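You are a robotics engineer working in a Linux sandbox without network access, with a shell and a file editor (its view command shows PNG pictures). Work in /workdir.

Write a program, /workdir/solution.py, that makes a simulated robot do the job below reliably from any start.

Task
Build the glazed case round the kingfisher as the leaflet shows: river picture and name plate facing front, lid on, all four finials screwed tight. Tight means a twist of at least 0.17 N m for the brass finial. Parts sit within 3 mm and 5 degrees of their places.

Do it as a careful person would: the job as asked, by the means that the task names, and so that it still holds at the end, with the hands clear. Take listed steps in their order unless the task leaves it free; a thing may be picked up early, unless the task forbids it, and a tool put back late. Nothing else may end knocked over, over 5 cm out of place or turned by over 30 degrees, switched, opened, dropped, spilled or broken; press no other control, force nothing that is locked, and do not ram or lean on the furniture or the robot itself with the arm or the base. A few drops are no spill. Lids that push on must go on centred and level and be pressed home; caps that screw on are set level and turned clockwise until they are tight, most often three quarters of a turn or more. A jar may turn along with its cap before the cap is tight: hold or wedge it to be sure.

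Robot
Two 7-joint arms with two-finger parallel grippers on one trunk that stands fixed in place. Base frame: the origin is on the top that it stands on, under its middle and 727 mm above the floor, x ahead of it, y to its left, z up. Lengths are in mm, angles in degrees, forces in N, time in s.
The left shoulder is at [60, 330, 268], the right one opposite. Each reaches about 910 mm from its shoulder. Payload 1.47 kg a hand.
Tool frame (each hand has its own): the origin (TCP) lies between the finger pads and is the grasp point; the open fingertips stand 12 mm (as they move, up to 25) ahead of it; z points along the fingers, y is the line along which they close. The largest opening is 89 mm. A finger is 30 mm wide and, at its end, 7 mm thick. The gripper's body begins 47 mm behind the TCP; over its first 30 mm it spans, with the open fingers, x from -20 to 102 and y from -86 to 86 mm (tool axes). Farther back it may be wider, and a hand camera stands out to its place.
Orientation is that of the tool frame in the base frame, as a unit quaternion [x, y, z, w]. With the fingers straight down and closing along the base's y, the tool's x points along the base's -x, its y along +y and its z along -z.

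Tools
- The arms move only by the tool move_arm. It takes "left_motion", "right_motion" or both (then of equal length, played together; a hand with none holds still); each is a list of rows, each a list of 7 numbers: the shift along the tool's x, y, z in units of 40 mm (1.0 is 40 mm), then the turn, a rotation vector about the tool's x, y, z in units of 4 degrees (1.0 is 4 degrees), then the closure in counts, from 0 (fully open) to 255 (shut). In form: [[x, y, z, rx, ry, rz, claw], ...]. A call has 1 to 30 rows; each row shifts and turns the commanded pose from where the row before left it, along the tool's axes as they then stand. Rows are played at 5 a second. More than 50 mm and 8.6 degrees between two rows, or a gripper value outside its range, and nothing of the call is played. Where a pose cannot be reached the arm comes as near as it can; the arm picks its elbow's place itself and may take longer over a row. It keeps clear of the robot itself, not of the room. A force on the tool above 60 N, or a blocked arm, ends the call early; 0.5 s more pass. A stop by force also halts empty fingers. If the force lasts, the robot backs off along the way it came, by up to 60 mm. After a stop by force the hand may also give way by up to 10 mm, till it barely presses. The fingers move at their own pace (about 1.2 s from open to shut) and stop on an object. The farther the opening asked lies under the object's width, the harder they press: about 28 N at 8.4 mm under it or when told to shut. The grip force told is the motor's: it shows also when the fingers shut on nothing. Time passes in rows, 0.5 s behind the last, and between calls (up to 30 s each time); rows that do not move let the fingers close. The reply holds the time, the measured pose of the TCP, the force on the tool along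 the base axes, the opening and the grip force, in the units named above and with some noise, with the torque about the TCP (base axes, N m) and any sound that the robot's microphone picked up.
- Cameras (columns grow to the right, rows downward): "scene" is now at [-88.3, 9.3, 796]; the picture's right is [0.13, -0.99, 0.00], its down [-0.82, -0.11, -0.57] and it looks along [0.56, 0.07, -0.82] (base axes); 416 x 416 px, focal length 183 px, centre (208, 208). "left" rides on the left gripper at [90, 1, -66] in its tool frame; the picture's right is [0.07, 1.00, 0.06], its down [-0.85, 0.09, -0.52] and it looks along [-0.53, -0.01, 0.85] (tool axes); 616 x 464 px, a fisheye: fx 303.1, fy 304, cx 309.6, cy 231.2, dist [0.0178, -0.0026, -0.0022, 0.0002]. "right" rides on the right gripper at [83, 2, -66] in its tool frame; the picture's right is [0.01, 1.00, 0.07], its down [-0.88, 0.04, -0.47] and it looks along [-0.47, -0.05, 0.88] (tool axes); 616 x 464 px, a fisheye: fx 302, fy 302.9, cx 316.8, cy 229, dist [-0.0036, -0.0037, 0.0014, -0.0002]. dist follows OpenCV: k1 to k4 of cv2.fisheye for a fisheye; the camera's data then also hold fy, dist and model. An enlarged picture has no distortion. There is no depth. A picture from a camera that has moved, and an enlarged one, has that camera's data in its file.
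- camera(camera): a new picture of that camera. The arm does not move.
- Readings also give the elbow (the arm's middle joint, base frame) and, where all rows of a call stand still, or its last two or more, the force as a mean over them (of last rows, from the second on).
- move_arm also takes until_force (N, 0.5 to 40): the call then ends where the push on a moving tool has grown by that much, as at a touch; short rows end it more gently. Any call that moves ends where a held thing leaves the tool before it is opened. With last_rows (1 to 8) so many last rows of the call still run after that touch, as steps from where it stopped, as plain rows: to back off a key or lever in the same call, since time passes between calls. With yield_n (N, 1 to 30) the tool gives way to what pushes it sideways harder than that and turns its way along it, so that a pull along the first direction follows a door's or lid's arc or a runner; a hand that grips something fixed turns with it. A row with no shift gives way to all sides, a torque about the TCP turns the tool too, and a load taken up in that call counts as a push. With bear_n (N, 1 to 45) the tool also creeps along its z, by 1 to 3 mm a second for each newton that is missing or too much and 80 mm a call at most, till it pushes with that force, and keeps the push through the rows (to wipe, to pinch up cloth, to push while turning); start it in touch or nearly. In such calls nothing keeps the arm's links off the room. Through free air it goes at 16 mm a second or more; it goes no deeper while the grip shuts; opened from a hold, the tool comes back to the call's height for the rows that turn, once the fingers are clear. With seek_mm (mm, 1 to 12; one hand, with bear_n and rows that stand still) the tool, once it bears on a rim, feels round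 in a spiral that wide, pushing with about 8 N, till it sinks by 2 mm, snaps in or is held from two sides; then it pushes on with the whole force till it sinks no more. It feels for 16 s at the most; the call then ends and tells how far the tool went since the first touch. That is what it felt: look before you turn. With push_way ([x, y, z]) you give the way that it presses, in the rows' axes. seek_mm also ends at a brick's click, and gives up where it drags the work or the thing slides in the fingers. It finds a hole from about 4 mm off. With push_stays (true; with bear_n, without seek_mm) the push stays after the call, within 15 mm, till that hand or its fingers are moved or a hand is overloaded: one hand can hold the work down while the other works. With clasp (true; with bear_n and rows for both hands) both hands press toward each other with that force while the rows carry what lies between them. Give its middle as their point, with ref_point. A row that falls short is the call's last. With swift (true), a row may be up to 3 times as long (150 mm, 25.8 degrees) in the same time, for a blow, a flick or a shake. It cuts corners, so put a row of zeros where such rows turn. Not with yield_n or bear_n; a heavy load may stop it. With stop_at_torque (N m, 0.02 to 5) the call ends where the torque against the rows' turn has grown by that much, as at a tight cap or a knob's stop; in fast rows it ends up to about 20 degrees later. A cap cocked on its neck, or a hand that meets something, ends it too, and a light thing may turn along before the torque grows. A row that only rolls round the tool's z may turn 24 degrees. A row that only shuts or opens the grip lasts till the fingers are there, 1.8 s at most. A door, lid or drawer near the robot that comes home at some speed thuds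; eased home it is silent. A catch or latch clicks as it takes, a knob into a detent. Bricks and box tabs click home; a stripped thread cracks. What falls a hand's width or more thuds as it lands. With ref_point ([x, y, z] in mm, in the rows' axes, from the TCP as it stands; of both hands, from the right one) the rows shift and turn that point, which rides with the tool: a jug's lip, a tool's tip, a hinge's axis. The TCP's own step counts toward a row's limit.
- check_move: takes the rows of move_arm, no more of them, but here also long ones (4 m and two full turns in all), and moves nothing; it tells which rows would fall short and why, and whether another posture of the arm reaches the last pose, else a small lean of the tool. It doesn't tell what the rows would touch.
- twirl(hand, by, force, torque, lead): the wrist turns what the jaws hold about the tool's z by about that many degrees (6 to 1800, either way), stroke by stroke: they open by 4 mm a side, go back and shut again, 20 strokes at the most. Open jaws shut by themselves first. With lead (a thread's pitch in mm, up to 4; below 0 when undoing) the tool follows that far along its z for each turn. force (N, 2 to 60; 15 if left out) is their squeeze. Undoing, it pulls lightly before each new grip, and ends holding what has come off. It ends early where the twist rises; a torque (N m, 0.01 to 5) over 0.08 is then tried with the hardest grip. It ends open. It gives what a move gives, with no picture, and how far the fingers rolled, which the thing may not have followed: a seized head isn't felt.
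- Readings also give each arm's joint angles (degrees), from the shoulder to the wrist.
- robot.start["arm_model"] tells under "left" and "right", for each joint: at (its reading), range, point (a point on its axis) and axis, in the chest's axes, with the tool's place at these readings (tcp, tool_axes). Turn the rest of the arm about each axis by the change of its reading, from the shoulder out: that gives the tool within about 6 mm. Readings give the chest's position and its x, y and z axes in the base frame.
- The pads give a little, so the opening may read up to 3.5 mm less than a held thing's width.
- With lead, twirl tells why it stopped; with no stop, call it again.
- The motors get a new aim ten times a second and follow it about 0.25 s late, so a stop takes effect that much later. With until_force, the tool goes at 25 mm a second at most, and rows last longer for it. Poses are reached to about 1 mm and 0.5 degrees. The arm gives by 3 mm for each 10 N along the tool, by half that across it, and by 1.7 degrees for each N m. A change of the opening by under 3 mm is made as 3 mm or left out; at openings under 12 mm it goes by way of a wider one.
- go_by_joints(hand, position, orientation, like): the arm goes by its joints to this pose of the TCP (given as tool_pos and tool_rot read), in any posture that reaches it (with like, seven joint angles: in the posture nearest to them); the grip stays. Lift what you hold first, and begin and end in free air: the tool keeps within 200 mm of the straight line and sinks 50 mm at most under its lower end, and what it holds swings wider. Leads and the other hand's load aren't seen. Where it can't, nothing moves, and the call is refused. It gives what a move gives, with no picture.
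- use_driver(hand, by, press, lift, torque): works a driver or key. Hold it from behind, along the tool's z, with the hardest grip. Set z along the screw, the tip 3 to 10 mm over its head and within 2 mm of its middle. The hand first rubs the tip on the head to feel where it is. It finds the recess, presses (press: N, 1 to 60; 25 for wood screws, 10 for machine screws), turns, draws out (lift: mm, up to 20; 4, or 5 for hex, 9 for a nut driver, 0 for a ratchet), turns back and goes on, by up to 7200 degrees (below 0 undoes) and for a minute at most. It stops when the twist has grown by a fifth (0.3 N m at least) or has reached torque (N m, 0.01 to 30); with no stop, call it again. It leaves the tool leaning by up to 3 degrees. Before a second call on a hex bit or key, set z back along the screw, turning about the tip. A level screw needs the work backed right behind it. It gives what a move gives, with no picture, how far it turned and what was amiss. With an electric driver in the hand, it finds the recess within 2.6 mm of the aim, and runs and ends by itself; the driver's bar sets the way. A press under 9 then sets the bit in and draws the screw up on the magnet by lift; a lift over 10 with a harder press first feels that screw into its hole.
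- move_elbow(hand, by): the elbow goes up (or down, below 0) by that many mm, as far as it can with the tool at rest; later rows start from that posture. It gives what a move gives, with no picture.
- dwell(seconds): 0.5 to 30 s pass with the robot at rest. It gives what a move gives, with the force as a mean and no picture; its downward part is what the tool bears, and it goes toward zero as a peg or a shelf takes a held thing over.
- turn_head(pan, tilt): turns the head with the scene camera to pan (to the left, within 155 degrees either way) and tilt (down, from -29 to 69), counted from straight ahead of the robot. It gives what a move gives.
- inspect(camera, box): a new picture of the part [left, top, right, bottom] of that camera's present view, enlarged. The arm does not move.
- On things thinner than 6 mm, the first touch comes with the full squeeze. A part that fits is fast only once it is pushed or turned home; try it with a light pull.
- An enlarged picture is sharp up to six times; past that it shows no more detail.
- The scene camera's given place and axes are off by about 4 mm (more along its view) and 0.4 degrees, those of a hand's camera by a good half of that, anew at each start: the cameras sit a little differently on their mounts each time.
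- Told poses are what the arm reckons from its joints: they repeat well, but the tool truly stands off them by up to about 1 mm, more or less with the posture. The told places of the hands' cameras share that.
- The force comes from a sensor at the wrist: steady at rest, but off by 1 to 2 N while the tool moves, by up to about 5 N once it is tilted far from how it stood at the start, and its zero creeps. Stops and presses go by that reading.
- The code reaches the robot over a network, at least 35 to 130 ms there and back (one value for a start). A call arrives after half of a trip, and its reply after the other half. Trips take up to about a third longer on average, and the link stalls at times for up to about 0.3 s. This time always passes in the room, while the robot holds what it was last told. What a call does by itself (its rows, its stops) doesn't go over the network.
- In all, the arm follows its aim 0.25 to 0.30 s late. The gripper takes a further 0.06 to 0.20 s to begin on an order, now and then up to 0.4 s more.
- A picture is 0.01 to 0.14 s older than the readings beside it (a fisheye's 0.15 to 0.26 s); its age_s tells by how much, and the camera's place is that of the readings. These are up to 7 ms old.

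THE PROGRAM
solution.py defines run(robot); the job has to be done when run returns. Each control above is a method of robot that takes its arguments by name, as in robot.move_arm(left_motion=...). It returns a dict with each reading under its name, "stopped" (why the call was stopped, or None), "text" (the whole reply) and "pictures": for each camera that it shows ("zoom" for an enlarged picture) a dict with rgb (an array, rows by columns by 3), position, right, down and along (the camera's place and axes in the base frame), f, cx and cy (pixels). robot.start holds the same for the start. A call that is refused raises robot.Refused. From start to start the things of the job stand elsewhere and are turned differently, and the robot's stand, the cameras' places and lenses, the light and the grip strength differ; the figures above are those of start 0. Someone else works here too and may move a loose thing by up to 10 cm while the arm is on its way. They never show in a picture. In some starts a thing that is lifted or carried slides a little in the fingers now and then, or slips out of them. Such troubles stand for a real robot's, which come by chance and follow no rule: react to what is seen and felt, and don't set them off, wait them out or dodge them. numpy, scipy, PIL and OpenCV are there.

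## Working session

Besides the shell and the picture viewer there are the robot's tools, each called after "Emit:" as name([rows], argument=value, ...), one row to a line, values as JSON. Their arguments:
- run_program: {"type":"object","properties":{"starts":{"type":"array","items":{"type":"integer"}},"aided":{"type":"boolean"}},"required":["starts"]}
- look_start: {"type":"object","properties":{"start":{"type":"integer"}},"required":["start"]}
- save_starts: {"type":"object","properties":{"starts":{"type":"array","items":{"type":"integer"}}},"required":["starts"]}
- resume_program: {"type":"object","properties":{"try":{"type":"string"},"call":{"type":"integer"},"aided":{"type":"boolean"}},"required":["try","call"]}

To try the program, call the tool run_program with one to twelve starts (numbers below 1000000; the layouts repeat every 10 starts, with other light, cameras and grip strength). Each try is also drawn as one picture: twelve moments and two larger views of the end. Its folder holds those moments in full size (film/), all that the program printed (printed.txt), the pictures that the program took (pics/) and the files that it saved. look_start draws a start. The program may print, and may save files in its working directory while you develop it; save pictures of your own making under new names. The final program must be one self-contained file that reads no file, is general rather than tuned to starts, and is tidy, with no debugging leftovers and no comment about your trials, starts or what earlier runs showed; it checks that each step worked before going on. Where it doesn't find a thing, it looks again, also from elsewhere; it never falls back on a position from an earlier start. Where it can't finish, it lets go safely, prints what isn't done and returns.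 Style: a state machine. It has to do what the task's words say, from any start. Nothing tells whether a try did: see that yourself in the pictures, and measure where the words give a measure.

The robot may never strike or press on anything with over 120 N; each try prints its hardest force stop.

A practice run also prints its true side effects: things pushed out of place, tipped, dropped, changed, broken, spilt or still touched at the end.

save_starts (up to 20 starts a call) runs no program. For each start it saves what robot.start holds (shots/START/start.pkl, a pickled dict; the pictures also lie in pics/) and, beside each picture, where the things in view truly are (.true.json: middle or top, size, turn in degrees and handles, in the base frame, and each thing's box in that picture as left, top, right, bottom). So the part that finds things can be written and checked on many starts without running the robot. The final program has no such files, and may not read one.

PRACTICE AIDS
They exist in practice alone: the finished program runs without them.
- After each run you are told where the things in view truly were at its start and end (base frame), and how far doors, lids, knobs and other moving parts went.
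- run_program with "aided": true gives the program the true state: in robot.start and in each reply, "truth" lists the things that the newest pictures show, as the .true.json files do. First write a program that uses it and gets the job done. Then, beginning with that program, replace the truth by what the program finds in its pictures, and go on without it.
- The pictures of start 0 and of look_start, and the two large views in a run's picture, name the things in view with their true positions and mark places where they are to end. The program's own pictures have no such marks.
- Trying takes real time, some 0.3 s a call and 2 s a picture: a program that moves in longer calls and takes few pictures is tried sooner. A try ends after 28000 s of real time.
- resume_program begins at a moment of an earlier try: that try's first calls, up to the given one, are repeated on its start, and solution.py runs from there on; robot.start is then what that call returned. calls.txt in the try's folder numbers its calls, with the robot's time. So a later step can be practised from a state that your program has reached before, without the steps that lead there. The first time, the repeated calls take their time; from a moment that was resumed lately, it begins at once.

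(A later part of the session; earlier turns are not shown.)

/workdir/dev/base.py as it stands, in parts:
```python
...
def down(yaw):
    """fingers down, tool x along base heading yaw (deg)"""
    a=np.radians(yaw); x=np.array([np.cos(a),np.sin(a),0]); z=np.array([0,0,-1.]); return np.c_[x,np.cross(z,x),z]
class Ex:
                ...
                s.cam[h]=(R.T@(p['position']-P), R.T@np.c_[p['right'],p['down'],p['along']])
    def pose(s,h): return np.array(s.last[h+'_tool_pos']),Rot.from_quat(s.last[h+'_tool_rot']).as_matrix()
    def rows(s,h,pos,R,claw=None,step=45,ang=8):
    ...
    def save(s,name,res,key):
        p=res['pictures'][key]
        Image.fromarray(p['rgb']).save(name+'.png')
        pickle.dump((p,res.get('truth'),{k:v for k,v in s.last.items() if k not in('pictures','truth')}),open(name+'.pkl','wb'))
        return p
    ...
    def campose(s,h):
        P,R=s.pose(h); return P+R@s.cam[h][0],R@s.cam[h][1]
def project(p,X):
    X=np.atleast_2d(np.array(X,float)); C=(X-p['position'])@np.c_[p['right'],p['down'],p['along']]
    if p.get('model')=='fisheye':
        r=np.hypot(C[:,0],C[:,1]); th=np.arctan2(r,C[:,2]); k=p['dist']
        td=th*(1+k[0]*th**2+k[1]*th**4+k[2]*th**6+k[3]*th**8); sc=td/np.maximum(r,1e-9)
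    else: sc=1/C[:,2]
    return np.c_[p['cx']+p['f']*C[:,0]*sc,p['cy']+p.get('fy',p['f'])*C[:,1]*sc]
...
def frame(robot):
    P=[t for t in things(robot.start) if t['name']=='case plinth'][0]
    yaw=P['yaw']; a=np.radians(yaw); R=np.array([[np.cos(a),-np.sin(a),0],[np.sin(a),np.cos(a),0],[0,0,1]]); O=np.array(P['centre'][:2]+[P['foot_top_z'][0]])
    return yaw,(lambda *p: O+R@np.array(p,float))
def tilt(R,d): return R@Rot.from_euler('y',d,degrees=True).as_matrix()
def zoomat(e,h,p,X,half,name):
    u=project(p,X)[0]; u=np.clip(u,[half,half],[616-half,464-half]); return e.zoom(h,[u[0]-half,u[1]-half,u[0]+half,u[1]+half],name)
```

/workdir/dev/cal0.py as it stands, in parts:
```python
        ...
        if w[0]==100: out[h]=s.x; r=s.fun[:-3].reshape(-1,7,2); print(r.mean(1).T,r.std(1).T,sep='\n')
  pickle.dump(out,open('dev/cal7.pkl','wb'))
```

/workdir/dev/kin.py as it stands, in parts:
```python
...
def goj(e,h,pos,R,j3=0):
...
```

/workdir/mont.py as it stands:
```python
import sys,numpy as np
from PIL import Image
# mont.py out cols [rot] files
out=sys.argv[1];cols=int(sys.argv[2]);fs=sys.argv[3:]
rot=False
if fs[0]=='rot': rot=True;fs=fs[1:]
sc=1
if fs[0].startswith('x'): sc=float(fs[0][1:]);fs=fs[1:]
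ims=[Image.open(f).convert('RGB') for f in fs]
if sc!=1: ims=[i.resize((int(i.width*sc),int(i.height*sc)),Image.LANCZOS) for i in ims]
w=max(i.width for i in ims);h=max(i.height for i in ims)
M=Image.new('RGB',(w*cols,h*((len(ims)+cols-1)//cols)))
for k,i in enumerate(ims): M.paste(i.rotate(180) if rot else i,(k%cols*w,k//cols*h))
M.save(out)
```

View /workdir/pics/m2.png

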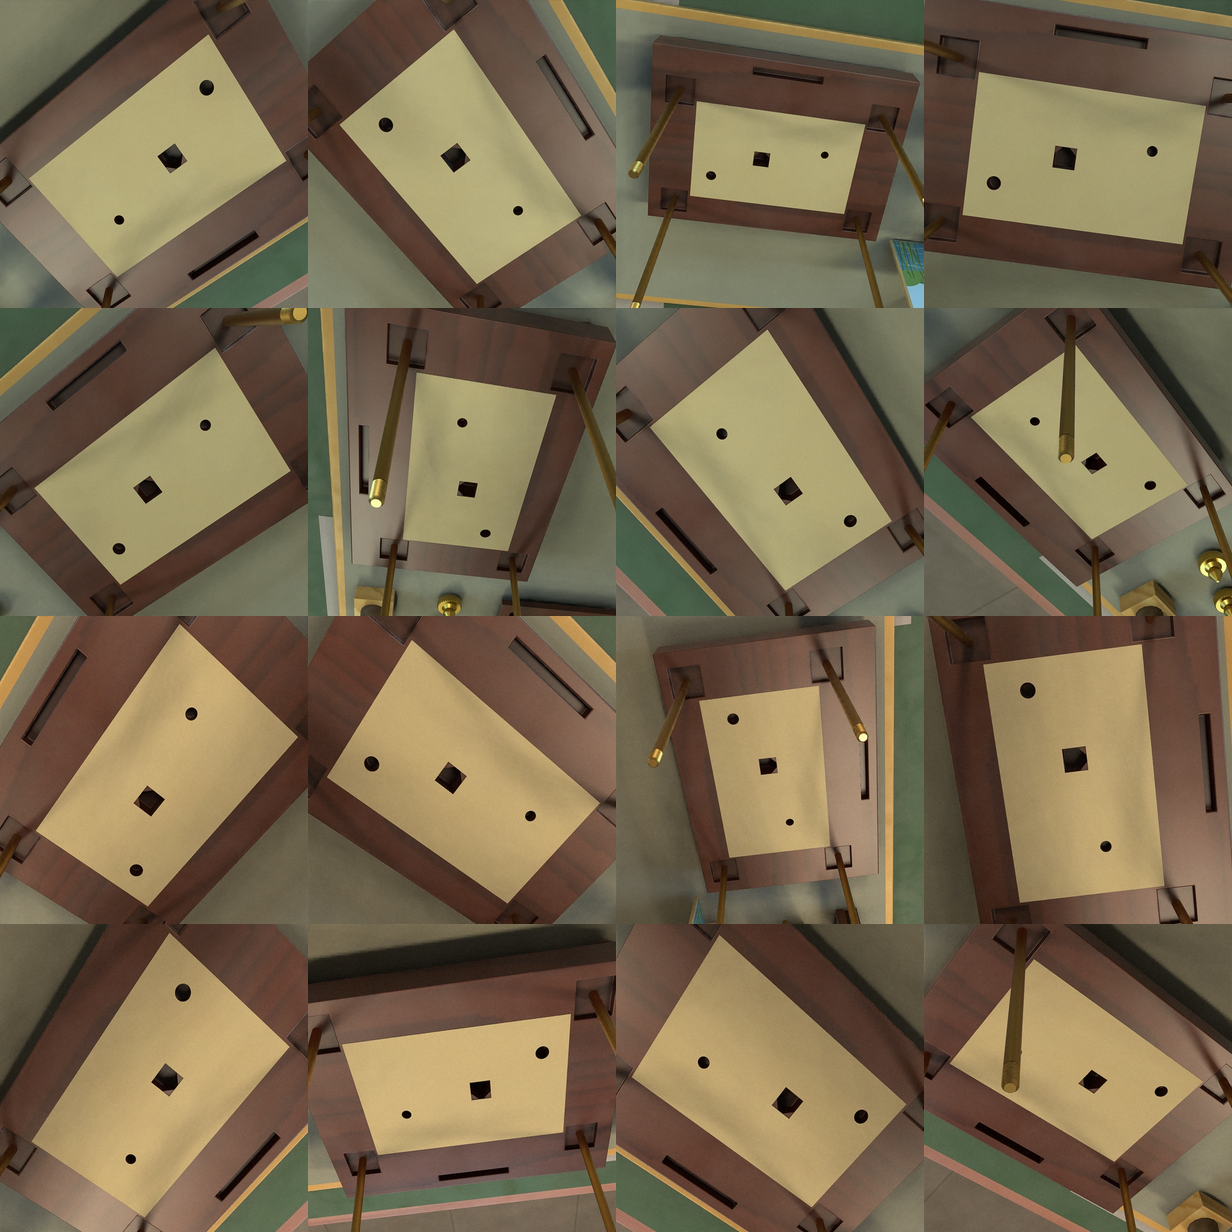

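```bash
cd /workdir; cat >> dev/kin.py <<'E'
def aim(e,h,target,R,dist,ang=22):
    c=e.cam[h][0]; a=np.radians(ang)
    return np.array(target)-R@(c+dist*np.array([-np.sin(a),0,np.cos(a)]))
E
cat > dev/e4.py <<'E'
def run(robot):
    np.set_printoptions(precision=2,suppress=True,linewidth=150)
    e=Ex(robot); yaw,W=frame(robot); t0=time.time()
    goj(e,'right',[350,-450,400],down(-20))
    goj(e,'left',[350,450,400],down(20))
    R=down(yaw-90); goj(e,'left',W(0,0,250),R); cmd=W(0,0,250)
    def rep(tag):
        P,Rc=e.pose('left'); print('#',tag,R.T@(P-cmd),np.degrees(Rot.from_matrix(R.T@Rc).as_rotvec()),e.last['left_ft_force'],e.last['left_moment'],e.last['time'])
    rep('goj')
    for i in range(3): e.last=robot.dwell(seconds=.5); rep('dwell')
    for d in [(0,0,0),(0,0,0),(0,0,0),(.2,0,0),(.2,0,0),(.2,0,0),(.2,0,0),(-.2,0,0),(-.2,0,0),(0,.3,0),(0,.3,0),(0,-.3,0),(0,-.3,0),(0,0,5),(0,0,5),(0,0,20),(0,0,0),(0,0,-30),(0,0,0),(30,0,0),(0,0,0),(-30,0,0),(0,30,0),(0,0,0)]:
        e.last=robot.move_arm(left_motion=[[d[0]/40,d[1]/40,d[2]/40,0,0,0,0]]); cmd=cmd+R@np.array(d); rep(d)
    for i in range(4):
        r=robot.camera(camera='left'); p=r['pictures']['left']; print('#',p['position'],list(p['along']),r['text'])
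    def views(h,name,X,hds,dist,half,ang=20,tl=0):
        for k,hd in enumerate(hds):
            R=tilt(down(yaw+hd),tl)
            pos=aim(e,h,X,R,dist,ang); pos[2]=max(pos[2],215)
            if not goj(e,h,pos,R): continue
            P,Rc=e.pose(h); p=dict(robot.start['pictures'][h]); C,M=e.campose(h); p.update(position=C,right=M[:,0],down=M[:,1],along=M[:,2])
            for n,Y,hf in half: zoomat(e,h,p,Y,hf,'%s%s%d'%(name,n,k))
    views('left','a',W(230,-50,30),[-120,-60,0,60,180],290,[('king',W(171,-57,70),80),('reed',W(260,-56,55),60),('peb',W(325,-57,20),52),('fin',W(200,10,10),52)])
    views('left','b',W(250,129,15),[-120,-60,0],290,[('lid',W(250,129,15),120),('knob',W(250,129,25),52)])
    goj(e,'left',[350,450,400],down(20))
    views('right','c',W(-210,-10,110),[-90,0,90],190,[('pil',W(-205,-25,120),110),('pane',W(-210,125,70),150)],ang=15)
    views('right','d',W(-300,-30,20),[-90,0,90],290,[('plate',W(-333,-65,20),52),('nar',W(-339,55,70),130)],ang=15)
    print('real',time.time()-t0)
E
cat dev/base.py dev/kin.py dev/e4.py > solution.py
```

```text
(no output)
```

Emit:
run_program(starts=[7], aided=true)

```text
start 7: the program ran to its end; ended at 88 s after 87 calls; force stops 0; side effects: none; picture: runs/007_start7/film.png
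truly, at the start (base frame, mm): case plinth middle [445.0, 30.0, 90.0], turned 44.0 degrees; grooved pillar middle [356.0, -125.0, 67.0], turned -136.0 degrees; grooved pillar middle [331.0, -162.0, 67.0], turned 99.0 degrees; grooved pillar middle [310.0, -99.0, 67.0], turned -125.0 degrees; grooved pillar middle [271.0, -124.0, 67.0], turned 16.0 degrees; painted backdrop middle [240.0, -39.0, 68.0], turned 44.0 degrees; narrow pane middle [138.0, -140.0, 68.0], turned 44.0 degrees; narrow pane middle [189.0, -193.0, 68.0], turned 44.0 degrees; wide pane middle [165.0, -16.0, 68.0], turned 44.0 degrees; kingfisher middle [608.0, 108.0, 65.0], turned 44.0 degrees; reed tuft middle [671.0, 170.0, 55.0], turned 32.0 degrees; river pebble middle [718.0, 215.0, 23.0], turned 31.0 degrees; kingfisher name plate middle [250.0, -248.0, 22.0], turned -136.0 degrees; case lid middle [535.0, 296.0, 26.0], turned 44.0 degrees; brass finial middle [559.0, 162.0, 17.0], turned 159.0 degrees; brass finial middle [602.0, 188.0, 17.0], turned -10.0 degrees
truly, at the end (base frame, mm): case plinth middle [445.0, 30.0, 90.0], turned 44.0 degrees; grooved pillar middle [356.0, -125.0, 67.0], turned -136.0 degrees; grooved pillar middle [331.0, -162.0, 67.0], turned 99.0 degrees; grooved pillar middle [310.0, -99.0, 67.0], turned -125.0 degrees; grooved pillar middle [271.0, -124.0, 67.0], turned 16.0 degrees; painted backdrop middle [240.0, -39.0, 68.0], turned 44.0 degrees; narrow pane middle [138.0, -140.0, 68.0], turned 44.0 degrees; narrow pane middle [189.0, -193.0, 68.0], turned 44.0 degrees; wide pane middle [165.0, -16.0, 68.0], turned 44.0 degrees; kingfisher middle [608.0, 108.0, 65.0], turned 44.0 degrees; reed tuft middle [671.0, 170.0, 55.0], turned 32.0 degrees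; river pebble middle [718.0, 215.0, 23.0], turned 31.0 degrees; kingfisher name plate middle [250.0, -248.0, 22.0], turned -136.0 degrees; case lid middle [535.0, 296.0, 26.0], turned 44.0 degrees; brass finial middle [559.0, 162.0, 17.0], turned 159.0 degrees; brass finial middle [602.0, 188.0, 17.0], turned -10.0 degrees
[482.1 -53.1 322.6] [np.float64(-0.3483), np.float64(0.2952), np.float64(-0.8897)] taken
goj left [650. 141. 238.] True [ 18.  30.   0.  74.   0.  76. -58.] [ 17.  30.   1.  74.  -0.  75. -58.] err [ 0.2  0.3 -0.3] [0.16 0.02 0.19] dt 2.5 None
goj left [659. 151. 238.] True [17. 31.  0. 72.  0. 76.  1.] [17. 32. -0. 72.  0. 76.  1.] err [-0.2 -0.5 -0.5] [ 0.    0.   -0.02] dt 3.4 None
goj left [654. 164. 238.] True [16. 29.  0. 75.  0. 75. 60.] [16. 29. -0. 76.  0. 75. 60.] err [-0.5 -0.1 -0.3] [-0.04  0.11 -0.05] dt 3.5 None
goj left [640. 167. 238.] True [ 16.  26.   0.  80.   0.  74. 120.] [ 17.  26.  -1.  80.   1.  74. 119.] err [-0.   0.1  0.5] [0.   0.   0.03] dt 3.4 None
goj left [636. 143. 238.] True [  18.   27.    0.   79.    0.   74. -118.] [  16.   27.    3.   79.   -1.   74. -117.] err [ 0.  -0.  -0.1] [0.   0.   0.21] dt 6.9 None
goj left [540. 284. 223.] True [  6.   3.   0. 115.   0.  63. -70.] [ 12.   3.  -7. 115.   0.  62. -71.] err [ 0.1 -0.3  0.2] [-0.02  0.16  0.19] dt 3.9 None
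goj left [549. 294. 223.] True [  4.   4.   0. 113.   0.  63. -12.] [ 12.   4.  -8. 113.   0.  63. -12.] err [-0.4 -0.1 -0.4] [-0.11  0.02 -0.13] dt 3.4 None
goj left [544. 307. 223.] True [  3.   3.   0. 114.   0.  63.  47.] [ 13.   3. -10. 114.   1.  63.  46.] err [-0.4 -0.1 -0.3] [-0.11 -0.04 -0.05] dt 2.7 None
goj left [350 450 400] True [-22. -30.   0. 116.  -0.  93.  -2.] [-23. -30.   0. 116.   0.  94.  -3.] err [-0.6 -0.3  0.1] [-0.13  0.09  0.08] dt 2.6 None
goj right [276. -89. 232.] True [ 48. -29.   0. 144.   0.  66.  94.] [ 46. -29.   2. 144.   1.  66.  93.] err [-0.3  0.3 -0.2] [-0.04 -0.11 -0.1 ] dt 2.7 None
goj right [ 267. -148.  232.] True [ 41. -40.   0. 151.   0.  69.  -3.] [ 41. -40.   0. 151.   0.  69.  -3.] err [ 0.  -0.5 -0.4] [-0.11 -0.04  0.21] dt 3.4 None
goj right [ 326. -157.  232.] True [  33.  -30.    0.  144.    0.   66. -101.] [  34.  -30.   -1.  144.    0.   66. -101.] err [0.7 0.3 0. ] [-0.13 -0.32 -0.2 ] dt 3.4 None
goj right [ 243. -185.  238.] True [ 39. -51.   0. 155.   0.  76.  85.] [ 36. -51.   2. 155.   2.  76.  83.] err [-0.4 -0.5  0.4] [0.09 0.21 0.16] dt 5.2 None
goj right [ 235. -207.  238.] True [ 35. -56.   0. 157.   0.  79.  -9.] [ 34. -56.   0. 157.   0.  79.  -9.] err [ 0.2 -0.3 -0.1] [-0.04  0.11 -0.05] dt 3.3 None
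goj right [ 257. -215.  238.] True [  30.  -52.    0.  156.    0.   77. -104.] [  30.  -52.   -0.  155.    0.   77. -104.] err [ 0.3 -0.3  0.5] [-0.19 -0.17 -0.1 ] dt 3.6 None
real 114.51696181297302
```

```bash
cd /workdir/runs/007_start7; grep -E '^#|REFUSED' printed.txt; ls *.png
```

```text
# goj [-0.58 -0.84  0.3 ] [-0.21  0.09  0.01] [-0.2, -0.6, -0.3] [0.08, -0.02, 0.0] 9.7
# dwell [-0.51 -0.77  0.2 ] [-0.21  0.09  0.01] [-0.3, -0.6, -0.3] [0.09, -0.03, 0.0] 10.9
# dwell [-0.51 -0.77  0.2 ] [-0.21  0.09  0.01] [-0.3, -0.7, -0.3] [0.08, -0.04, 0.0] 12.0
# dwell [-0.51 -0.77  0.2 ] [-0.21  0.09  0.01] [-0.2, -0.5, -0.4] [0.07, -0.02, 0.0] 13.1
# (0, 0, 0) [ 0.13 -0.43  0.1 ] [-0.21  0.09  0.01] [-0.3, -0.3, -0.4] [0.04, -0.04, 0.0] 14.7
# (0, 0, 0) [ 0.13 -0.57  0.1 ] [-0.21  0.09  0.01] [-0.3, -0.4, -0.4] [0.04, -0.04, -0.01] 15.6
# (0, 0, 0) [ 0.13 -0.57  0.1 ] [-0.21  0.09  0.01] [-0.3, -0.4, -0.4] [0.05, -0.04, -0.01] 16.4
# (0.2, 0, 0) [-0.07 -0.43  0.1 ] [-0.21  0.09  0.01] [-0.3, -0.4, -0.4] [0.05, -0.03, -0.01] 17.2
# (0.2, 0, 0) [-0.27 -0.43  0.1 ] [-0.21  0.09  0.01] [-0.2, -0.3, -0.6] [0.04, -0.03, 0.0] 18.0
# (0.2, 0, 0) [-0.47 -0.43  0.1 ] [-0.21  0.09  0.01] [-0.3, -0.4, -0.6] [0.04, -0.04, -0.01] 18.9
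# (0.2, 0, 0) [0.13 0.76 0.1 ] [-0.21  0.09  0.01] [-0.1, -0.3, -0.5] [0.03, -0.01, 0.0] 19.7
# (-0.2, 0, 0) [0.26 0.55 0.1 ] [-0.21  0.09  0.01] [0.0, -0.3, -0.5] [0.02, 0.0, 0.0] 20.6
# (-0.2, 0, 0) [0.46 0.55 0.1 ] [-0.21  0.09  0.01] [0.1, -0.3, -0.6] [0.03, 0.01, 0.0] 21.4
# (0, 0.3, 0) [0.46 0.25 0.1 ] [-0.21  0.09  0.01] [0.0, -0.3, -0.5] [0.03, 0.0, 0.0] 22.2
# (0, 0.3, 0) [ 0.46 -0.05  0.1 ] [-0.21  0.09  0.01] [-0.1, -0.3, -0.5] [0.03, -0.02, 0.0] 23.1
# (0, -0.3, 0) [0.46 0.25 0.1 ] [-0.21  0.09  0.01] [0.0, -0.3, -0.6] [0.02, 0.01, 0.0] 23.9
# (0, -0.3, 0) [0.46 0.55 0.1 ] [-0.21  0.09  0.01] [0.0, -0.4, -0.5] [0.04, 0.01, 0.0] 24.7
# (0, 0, 5) [0.24 0.2  0.2 ] [-0.21  0.09  0.01] [-0.5, -0.1, -0.7] [0.01, -0.08, 0.0] 25.6
# (0, 0, 5) [-0.19 -0.36  0.1 ] [-0.21  0.09  0.01] [-0.5, -0.6, -0.4] [0.08, -0.07, 0.01] 26.4
# (0, 0, 20) [ 0.31  0.27 -0.5 ] [-0.21  0.09  0.01] [-0.4, 0.0, -0.2] [0.0, -0.04, 0.0] 27.2
# (0, 0, 0) [ 0.16 -0.15 -0.3 ] [-0.21  0.09  0.01] [-0.3, -0.2, -0.4] [0.03, -0.02, 0.0] 28.1
# (0, 0, -30) [-0.68  0.43  0.2 ] [-0.21  0.09  0.01] [-0.2, -0.5, -0.6] [0.07, -0.01, 0.0] 28.9
# (0, 0, 0) [-0.47  0.21  0.3 ] [-0.21  0.09  0.01] [-0.3, -0.4, -0.5] [0.05, -0.04, -0.01] 29.8
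# (30, 0, 0) [0.23 0.53 0.1 ] [-0.15 -0.06  0.01] [-0.4, -0.3, -0.1] [0.01, -0.06, 0.01] 30.6
# (0, 0, 0) [-0.2   0.25  0.2 ] [-0.21  0.09  0.01] [-0.4, -0.3, -0.5] [0.05, -0.06, -0.01] 31.4
# (-30, 0, 0) [-0.61 -0.07  0.4 ] [-0.17  0.19  0.01] [-0.8, -0.5, -0.5] [0.08, -0.1, 0.0] 32.3
# (0, 30, 0) [-0.45 -0.58  0.2 ] [-0.11  0.04 -0.1 ] [-0.4, -0.4, -0.9] [0.04, -0.05, -0.01] 33.1
# (0, 0, 0) [-0.38 -0.51  0.  ] [-0.21  0.09  0.01] [-0.3, -0.4, -0.6] [0.05, -0.04, -0.01] 34.0
# [482.1 -53.1 322.6] [np.float64(-0.3483), np.float64(0.2951), np.float64(-0.8898)] taken
# [482.1 -53.1 322.6] [np.float64(-0.3483), np.float64(0.2952), np.float64(-0.8897)] taken
# [482.1 -53.1 322.6] [np.float64(-0.3483), np.float64(0.2952), np.float64(-0.8897)] taken
# [482.1 -53.1 322.6] [np.float64(-0.3483), np.float64(0.2952), np.float64(-0.8897)] taken
afin0.png
afin1.png
afin2.png
afin3.png
afin4.png
aking0.png
aking1.png
aking2.png
aking3.png
aking4.png
apeb0.png
apeb1.png
apeb2.png
apeb3.png
apeb4.png
areed0.png
areed1.png
areed2.png
areed3.png
areed4.png
bknob0.png
bknob1.png
bknob2.png
blid0.png
blid1.png
blid2.png
cpane0.png
cpane1.png
cpane2.png
cpil0.png
cpil1.png
cpil2.png
dnar0.png
dnar1.png
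dnar2.png
dplate0.png
dplate1.png
dplate2.png
film.png
```

```bash
cd /workdir/runs/007_start7; python3 ../../mont.py ../../pics/m.png 4 x0.75 aking0.png aking2.png aking3.png aking4.png areed0.png areed4.png apeb1.png afin2.png blid1.png bknob0.png cpil1.png cpane0.png cpane2.png dnar0.png dplate0.png dplate2.png
```

```text
(no output)
```

View /workdir/pics/m.png

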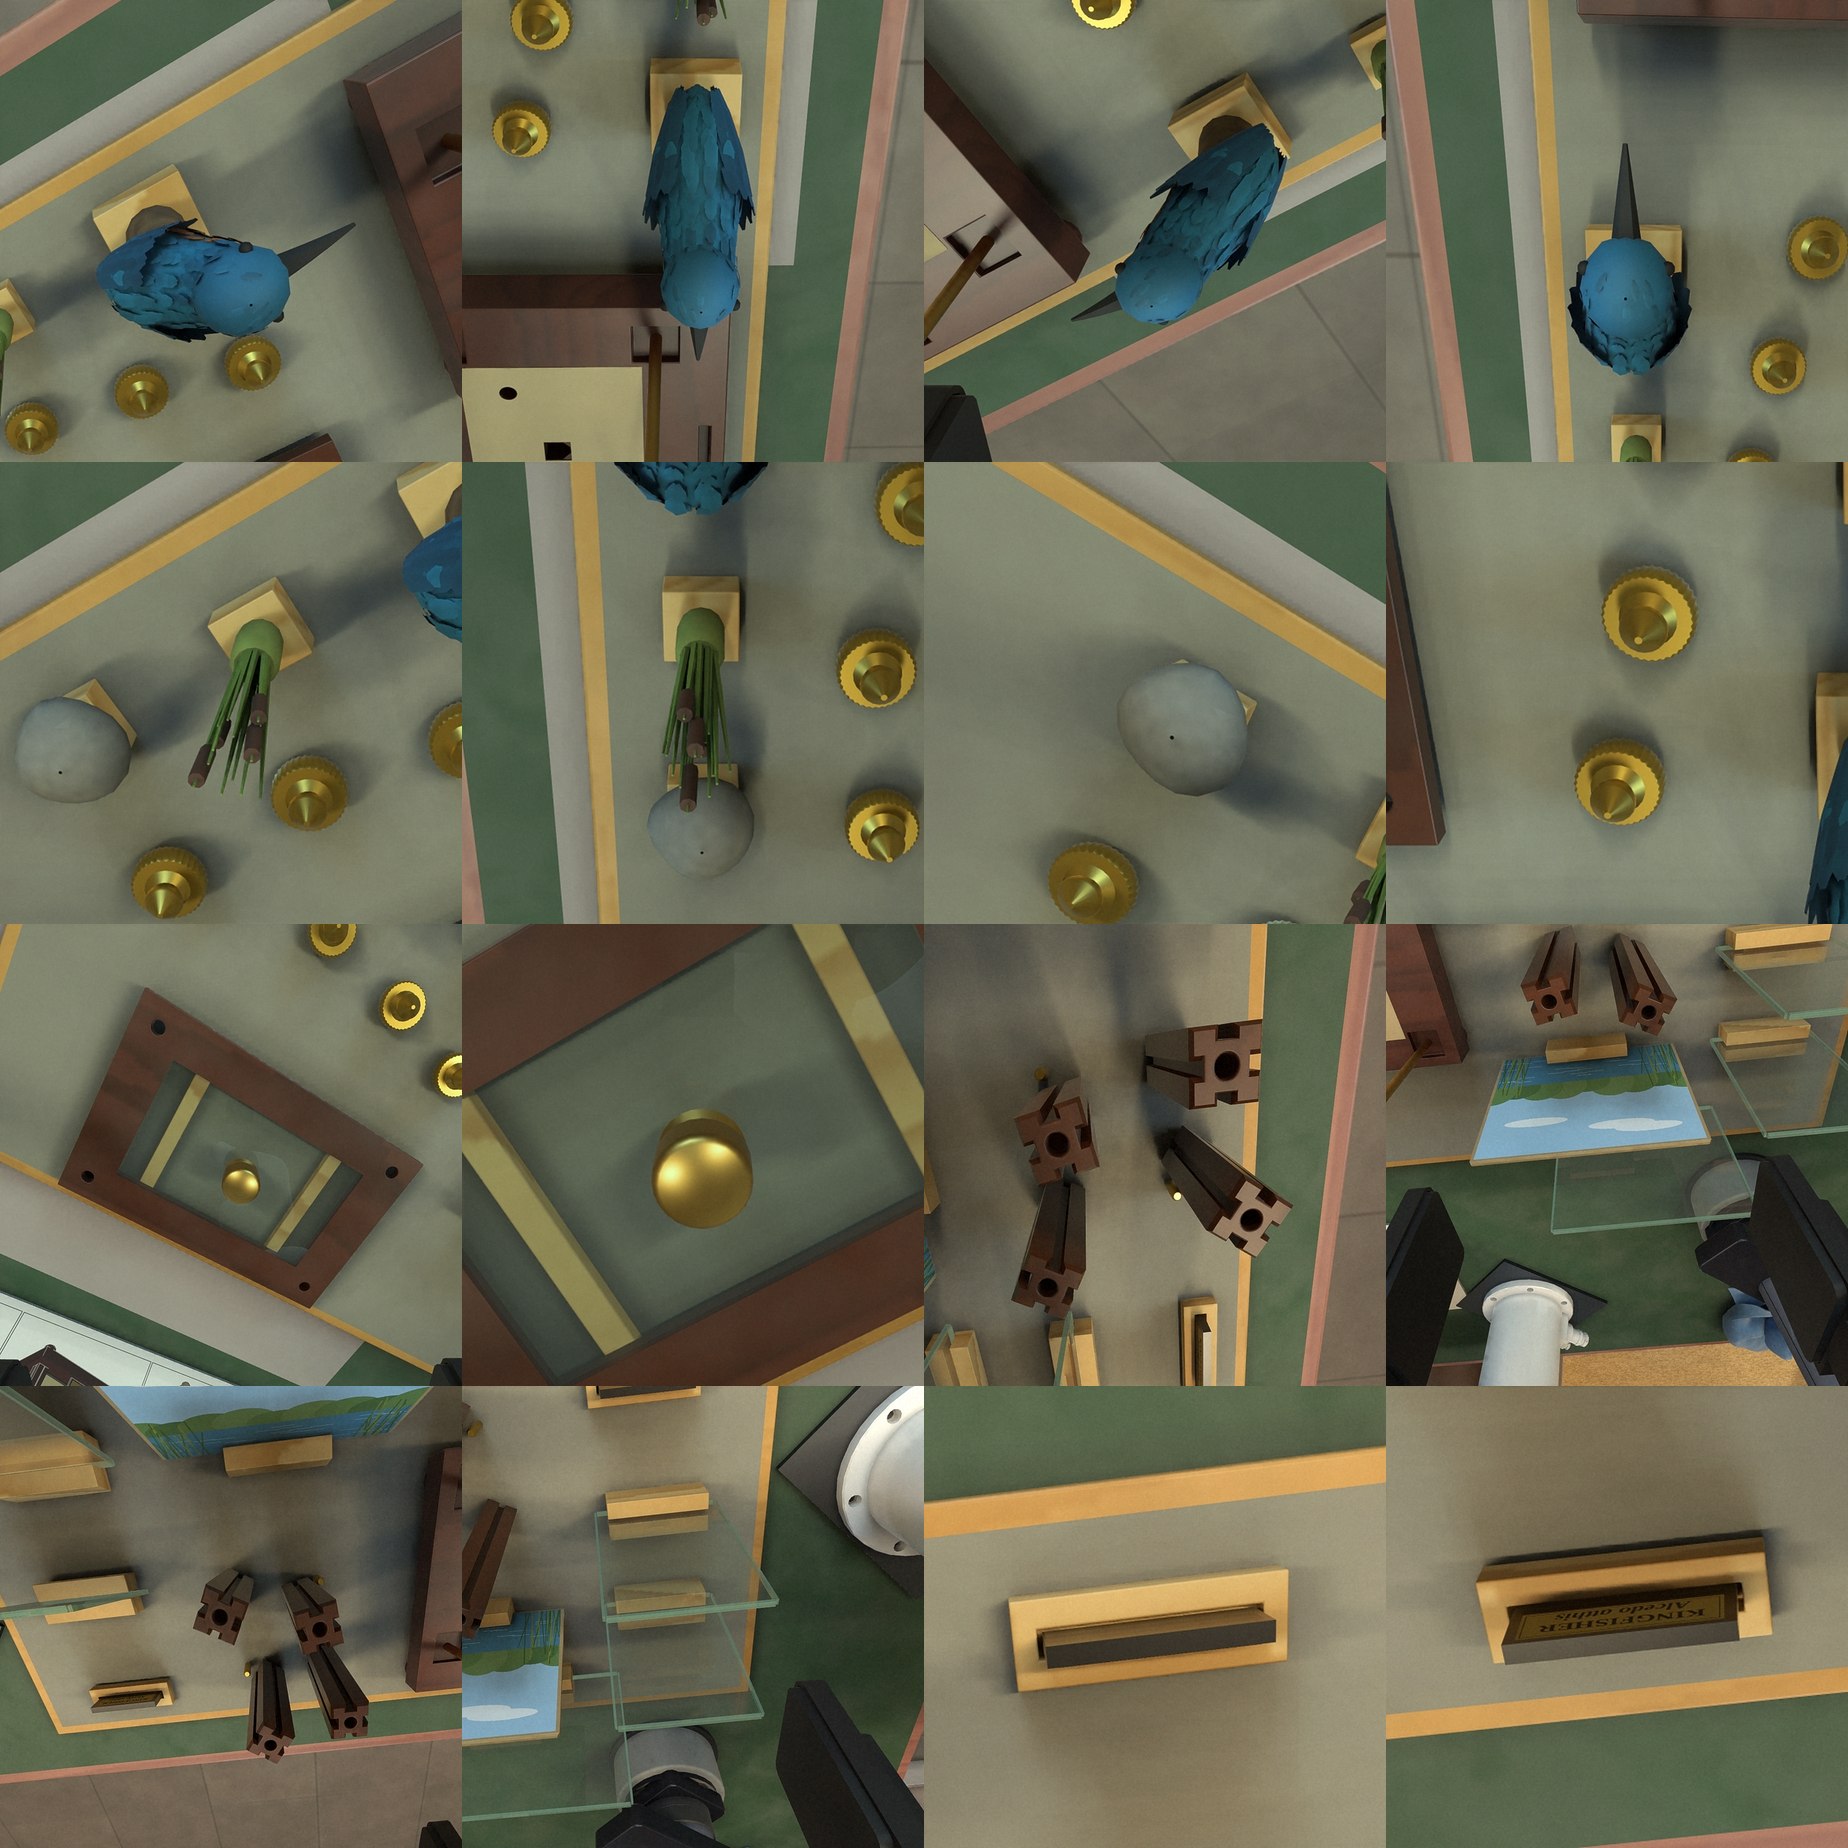

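```bash
cd /workdir; cat > dev/meas.py <<'E'
import sys; sys.path.insert(0,'dev')
from base import *
from scipy.optimize import least_squares
from scipy.ndimage import map_coordinates, gaussian_filter
np.set_printoptions(precision=2,suppress=True,linewidth=170)
CAL=pickle.load(open('dev/cal7.pkl','rb'))
def load(f,h):
    """picture with its camera in the plinth frame (origin sand centre)"""
    p,_,l=pickle.load(open(f,'rb')); p=dict(p); x=CAL[h]
    R=Rot.from_quat(l[h+'_tool_rot']).as_matrix(); M=Rot.from_rotvec(R@np.radians(x[3:6])).as_matrix()@np.c_[p['right'],p['down'],p['along']]
    F=Rot.from_euler('z',x[9],degrees=True).as_matrix()
    M=F.T@M; p.update(position=F.T@(p['position']+R@x[:3]-x[6:9]),right=M[:,0],down=M[:,1],along=M[:,2]); return p
def ortho(p,o,a,b,ha,hb,res,grid=5,gain=1):
    A,B=np.meshgrid(np.arange(-ha,ha,res),np.arange(hb,-hb,-res)); o=np.array(o,float);a=np.array(a,float);b=np.array(b,float)
    uv=project(p,o+A.reshape(-1,1)*a+B.reshape(-1,1)*b).reshape(*A.shape,2).astype(np.float32)
    im=cv2.remap(p['rgb'],uv[...,0],uv[...,1],cv2.INTER_CUBIC); im=(255*(im/255.)**(1/gain)).astype(np.uint8); ov=im.copy()
    oa,ob=o@a,o@b
    for v in np.arange(np.ceil((oa-ha)/grid)*grid,oa+ha,grid):
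        c=int(round((v-oa+ha)/res)); cv2.line(ov,(c,0),(c,2000),(255,255,255),1); 
        if v%(2*grid)==0:
            for t in(im,ov):cv2.putText(t,'%g'%v,(c+2,12),0,.4,(255,255,0),1)
    for v in np.arange(np.ceil((ob-hb)/grid)*grid,ob+hb,grid):
        c=int(round((ob+hb-v)/res)); cv2.line(ov,(0,c),(2000,c),(255,255,255),1)
        if v%(2*grid)==0:
            for t in(im,ov):cv2.putText(t,'%g'%v,(2,c-2),0,.4,(255,255,0),1)
    return cv2.addWeighted(im,.8,ov,.2,0)
def ray(p,uv):
    d=np.c_[p['right'],p['down'],p['along']]@np.array([(uv[0]-p['cx'])/p['f'],(uv[1]-p['cy'])/p['f'],1]); return d/np.linalg.norm(d)
def tri(obs):
    A=np.zeros((3,3));b=np.zeros(3)
    for p,uv in obs:
        d=ray(p,uv);Q=np.eye(3)-np.outer(d,d);A+=Q;b+=Q@p['position']
    X=np.linalg.solve(A,b); return X,[np.linalg.norm(np.cross(X-p['position'],ray(p,uv))).round(2) for p,uv in obs]
def seg(a,b,n=12,m=.1):
    a=np.array(a,float);b=np.array(b,float); return np.c_[a+np.linspace(m,1-m,n)[:,None]*(b-a),np.tile((b-a)/np.linalg.norm(b-a),(n,1))]
def rect(x,y,z,a,b,n=12):
    c=[(x+a,y+b,z),(x-a,y+b,z),(x-a,y-b,z),(x+a,y-b,z)]; return np.vstack([seg(c[i-1],c[i],n) for i in range(4)])
def circ(x,y,z,r,n=24):
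    t=np.arange(n)*2*np.pi/n; return np.c_[x+r*np.cos(t),y+r*np.sin(t),z+0*t,-np.sin(t),np.cos(t),0*t]
def cyl(x,y,z0,z1,r,eye,n=12):
    d=np.array([x,y])-eye[:2]; D=np.linalg.norm(d); d=d/D; k=min(r/D,.9); o=np.array([-d[1],d[0]])*r*np.sqrt(1-k*k); c=np.array([x,y])-d*r*k
    return np.vstack([seg([*(c+s*o),z0],[*(c+s*o),z1],n) for s in(1,-1)])
def place(S,x,y,yaw,z=0):
    R=Rot.from_euler('z',yaw,degrees=True).as_matrix(); return np.c_[S[:,:3]@R.T+[x,y,z],S[:,3:]@R.T]
def fit(V,shape,x0,reach=(2,1,.6,.4),thr=2):
    x=np.array(x0,float); G=[gaussian_filter(p['rgb'].astype(np.float32),(1,1,0)) for p in V]
    for r in reach:
        obs=[]
        for p,g in zip(V,G):
            S=shape(x,p['position']); uv=project(p,S[:,:3]); t=project(p,S[:,:3]+.1*S[:,3:])-uv; t/=np.linalg.norm(t,axis=1)[:,None]; n=np.c_[-t[:,1],t[:,0]]
            k=p['f']/((S[:,:3]-p['position'])@p['along']); s=np.linspace(-1,1,41)*r; Q=uv[:,None]+(s[None,:]*k[:,None])[...,None]*n[:,None]
            v=np.stack([map_coordinates(g[...,c],[Q[...,1],Q[...,0]],order=3,mode='nearest') for c in range(3)],-1)
            d=np.linalg.norm(np.gradient(v,axis=1),axis=2)/(k[:,None]*(s[1]-s[0])); i=d.argmax(1)
            ok=(i>0)&(i<40)&(d.max(1)>thr)&(uv.min(1)>3)&(uv.max(1)<612)
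            obs.append((Q[np.arange(len(i)),i],n,k,ok))
        def res(y): return np.concatenate([(((project(p,shape(y,p['position'])[:,:3])-q)*n).sum(1)/k)[ok] for p,(q,n,k,ok) in zip(V,obs)]+[.01*(y-x0)])
        sol=least_squares(res,x,loss='cauchy',f_scale=r/6); x=sol.x
    print('  n',len(sol.fun),'of',sum(len(o[3]) for o in obs),'med',np.median(np.abs(sol.fun)).round(3)); return x
def show(ims,cols,f='pics/m.png'):
    h=max(i.shape[0] for i in ims);w=max(i.shape[1] for i in ims); M=np.zeros((h*((len(ims)+cols-1)//cols),w*cols,3),np.uint8)
    for k,i in enumerate(ims): M[k//cols*h:k//cols*h+i.shape[0],k%cols*w:k%cols*w+i.shape[1]]=i
    Image.fromarray(M).save(f)
X,Y,Z=np.eye(3)
E
cat > dev/m1.py <<'E'
from meas import *
V=[load(f'runs/006_start7/czleft{k}.pkl','left') for k in range(8)]+[load(f'runs/006_start7/czright{k}.pkl','right') for k in range(8)]
VW=[load(f'runs/006_start7/cwleft{k}.pkl','left') for k in range(8)]+[load(f'runs/006_start7/cwright{k}.pkl','right') for k in range(8)]
print('peb',fit(V,lambda x,e:circ(*x),[-39,-11.1,0,2.7]))
print('reed',fit(V,lambda x,e:circ(*x),[50.1,20.4,0,3.7]))
print('king',fit(V,lambda x,e:rect(*x),[11.1,0,0,6,6]))
print('slot',fit(V,lambda x,e:rect(*x),[0,-67,-.3,26.5,3],reach=(3,2,1,.5)))
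print('top',fit(VW,lambda x,e:rect(*x),[0,-7,-.3,100,74],reach=(3,2,1,.5)))
for sx in(1,-1):
  for sy in (1,-1):
    def rod(x,e):
        S=cyl(x[0],x[1],0,130,x[2],e,30); S[:,:2]+=np.outer(S[:,2]/137,x[3:5]); return S
    r=fit(V+VW,rod,[78*sx,48*sy,2.8,0,0],reach=(3,2,1,.7));print('rod',r)
    print('recess',fit(V,lambda x,e:rect(*x),[r[0],r[1],-.3,10.7,10.7],reach=(1.5,1,.5)))
    print('tip',fit(V+VW,lambda x,e:circ(*x),[r[0]+r[3],r[1]+r[4],137,1.9],reach=(.8,.5,.4)))
L=lambda n:load(f'runs/007_start7/{n}.pkl','left'); Rr=lambda n:load(f'runs/007_start7/{n}.pkl','right')
show([ortho(V[3],(11,0,0),X,Y,12,12,.04,1,1.8),ortho(V[3],(0,-60,0),X,Y,36,36,.12,5,1.5),ortho(VW[3],(0,0,0),X,Y,120,120,.4,10),
ortho(L('blid1'),(250,122,-21),X,Y,105,105,.35,10),ortho(L('aking3'),(180,-64,-19),X,Y,30,30,.1),ortho(L('areed0'),(260,-64,-21),X,Y,30,30,.1),
ortho(Rr('cpil1'),(-172,-57,90),X,Y,15,15,.05,1,1.8),ortho(Rr('dplate0'),(-333,-72,-4),X,Y,45,45,.15),ortho(L('afin2'),(174,9,-26),X,Y,18,18,.06,2)],3)
E
cd /workdir; PYTHONPATH=dev python3 dev/m1.py
```

```text
Traceback (most recent call last):
  File "/workdir/dev/m1.py", line 1, in <module>
    from meas import *
  File "/workdir/dev/meas.py", line 2, in <module>
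    from base import *
  File "/workdir/dev/base.py", line 1, in <module>
    import numpy as np, cv2, pickle, json, time
ModuleNotFoundError: No module named 'cv2'
```

View /workdir/pics/m.png

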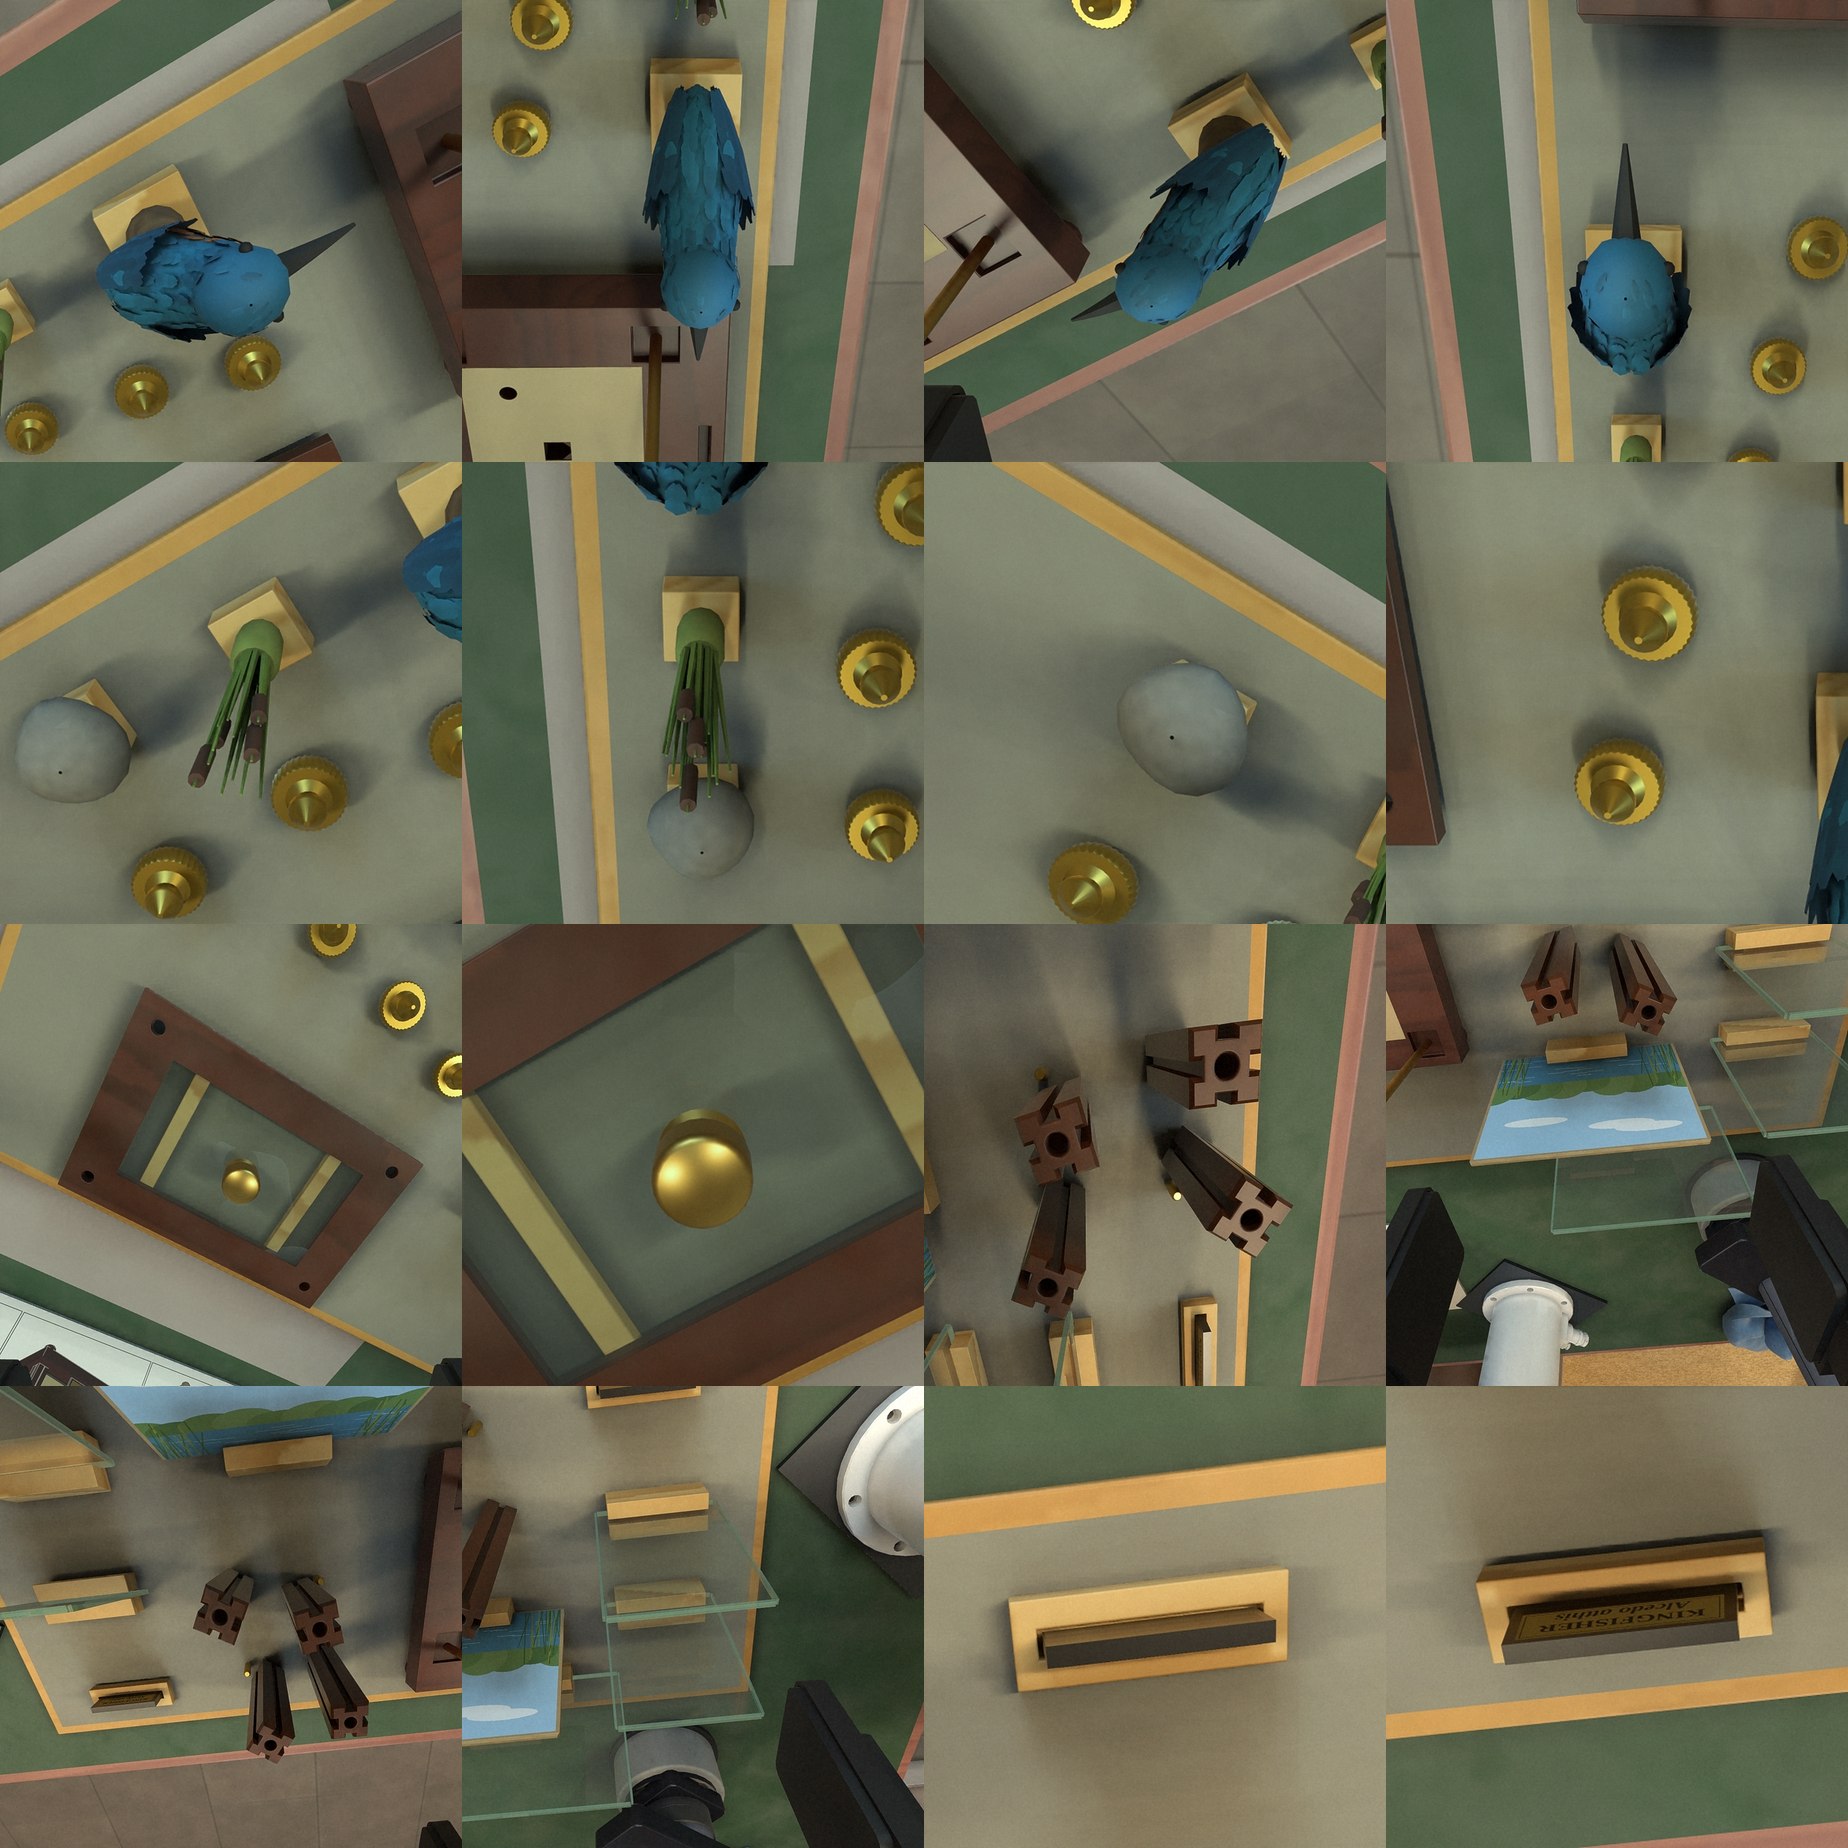

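```bash
cd /workdir; rm pics/m.png; python3 dev/m1.py
```

```text
  n 374 of 384 med 0.057
peb [-38.93 -11.13   0.13   3.13]
  n 388 of 384 med 0.058
reed [50.12 20.42 -0.13  4.06]
  n 773 of 768 med 0.057
king [11.15 -0.01  0.02  6.42  6.42]
  n 292 of 768 med 0.098
slot [  0.05 -66.13  -0.58  26.41   2.33]
  n 553 of 768 med 0.148
top [  0.13  -7.36  -1.96 100.49  74.36]
  n 1027 of 1920 med 0.196
rod [78.94 48.05  2.65  0.36  0.17]
  n 482 of 768 med 0.109
recess [78.92 48.   -0.87 11.01 11.04]
  n 194 of 768 med 0.146
tip [ 79.23  48.43 136.44   2.05]
  n 1138 of 1920 med 0.167
rod [ 78.64 -48.29   2.7    0.07   0.24]
  n 533 of 768 med 0.12
recess [ 78.9  -48.23  -1.25  11.04  11.11]
  n 274 of 768 med 0.113
tip [ 78.98 -48.09 137.12   1.68]
  n 1042 of 1920 med 0.181
rod [-78.93  48.45   2.63   0.48  -0.33]
  n 451 of 768 med 0.07
recess [-78.74  48.    -0.65  11.01  11.13]
  n 232 of 768 med 0.143
tip [-78.22  48.05 137.24   1.86]
  n 1071 of 1920 med 0.195
rod [-78.74 -48.11   2.71  -0.07   0.05]
  n 485 of 768 med 0.106
recess [-78.56 -48.23  -0.63  10.96  10.98]
  n 296 of 768 med 0.124
tip [-78.54 -48.16 137.43   1.78]
```

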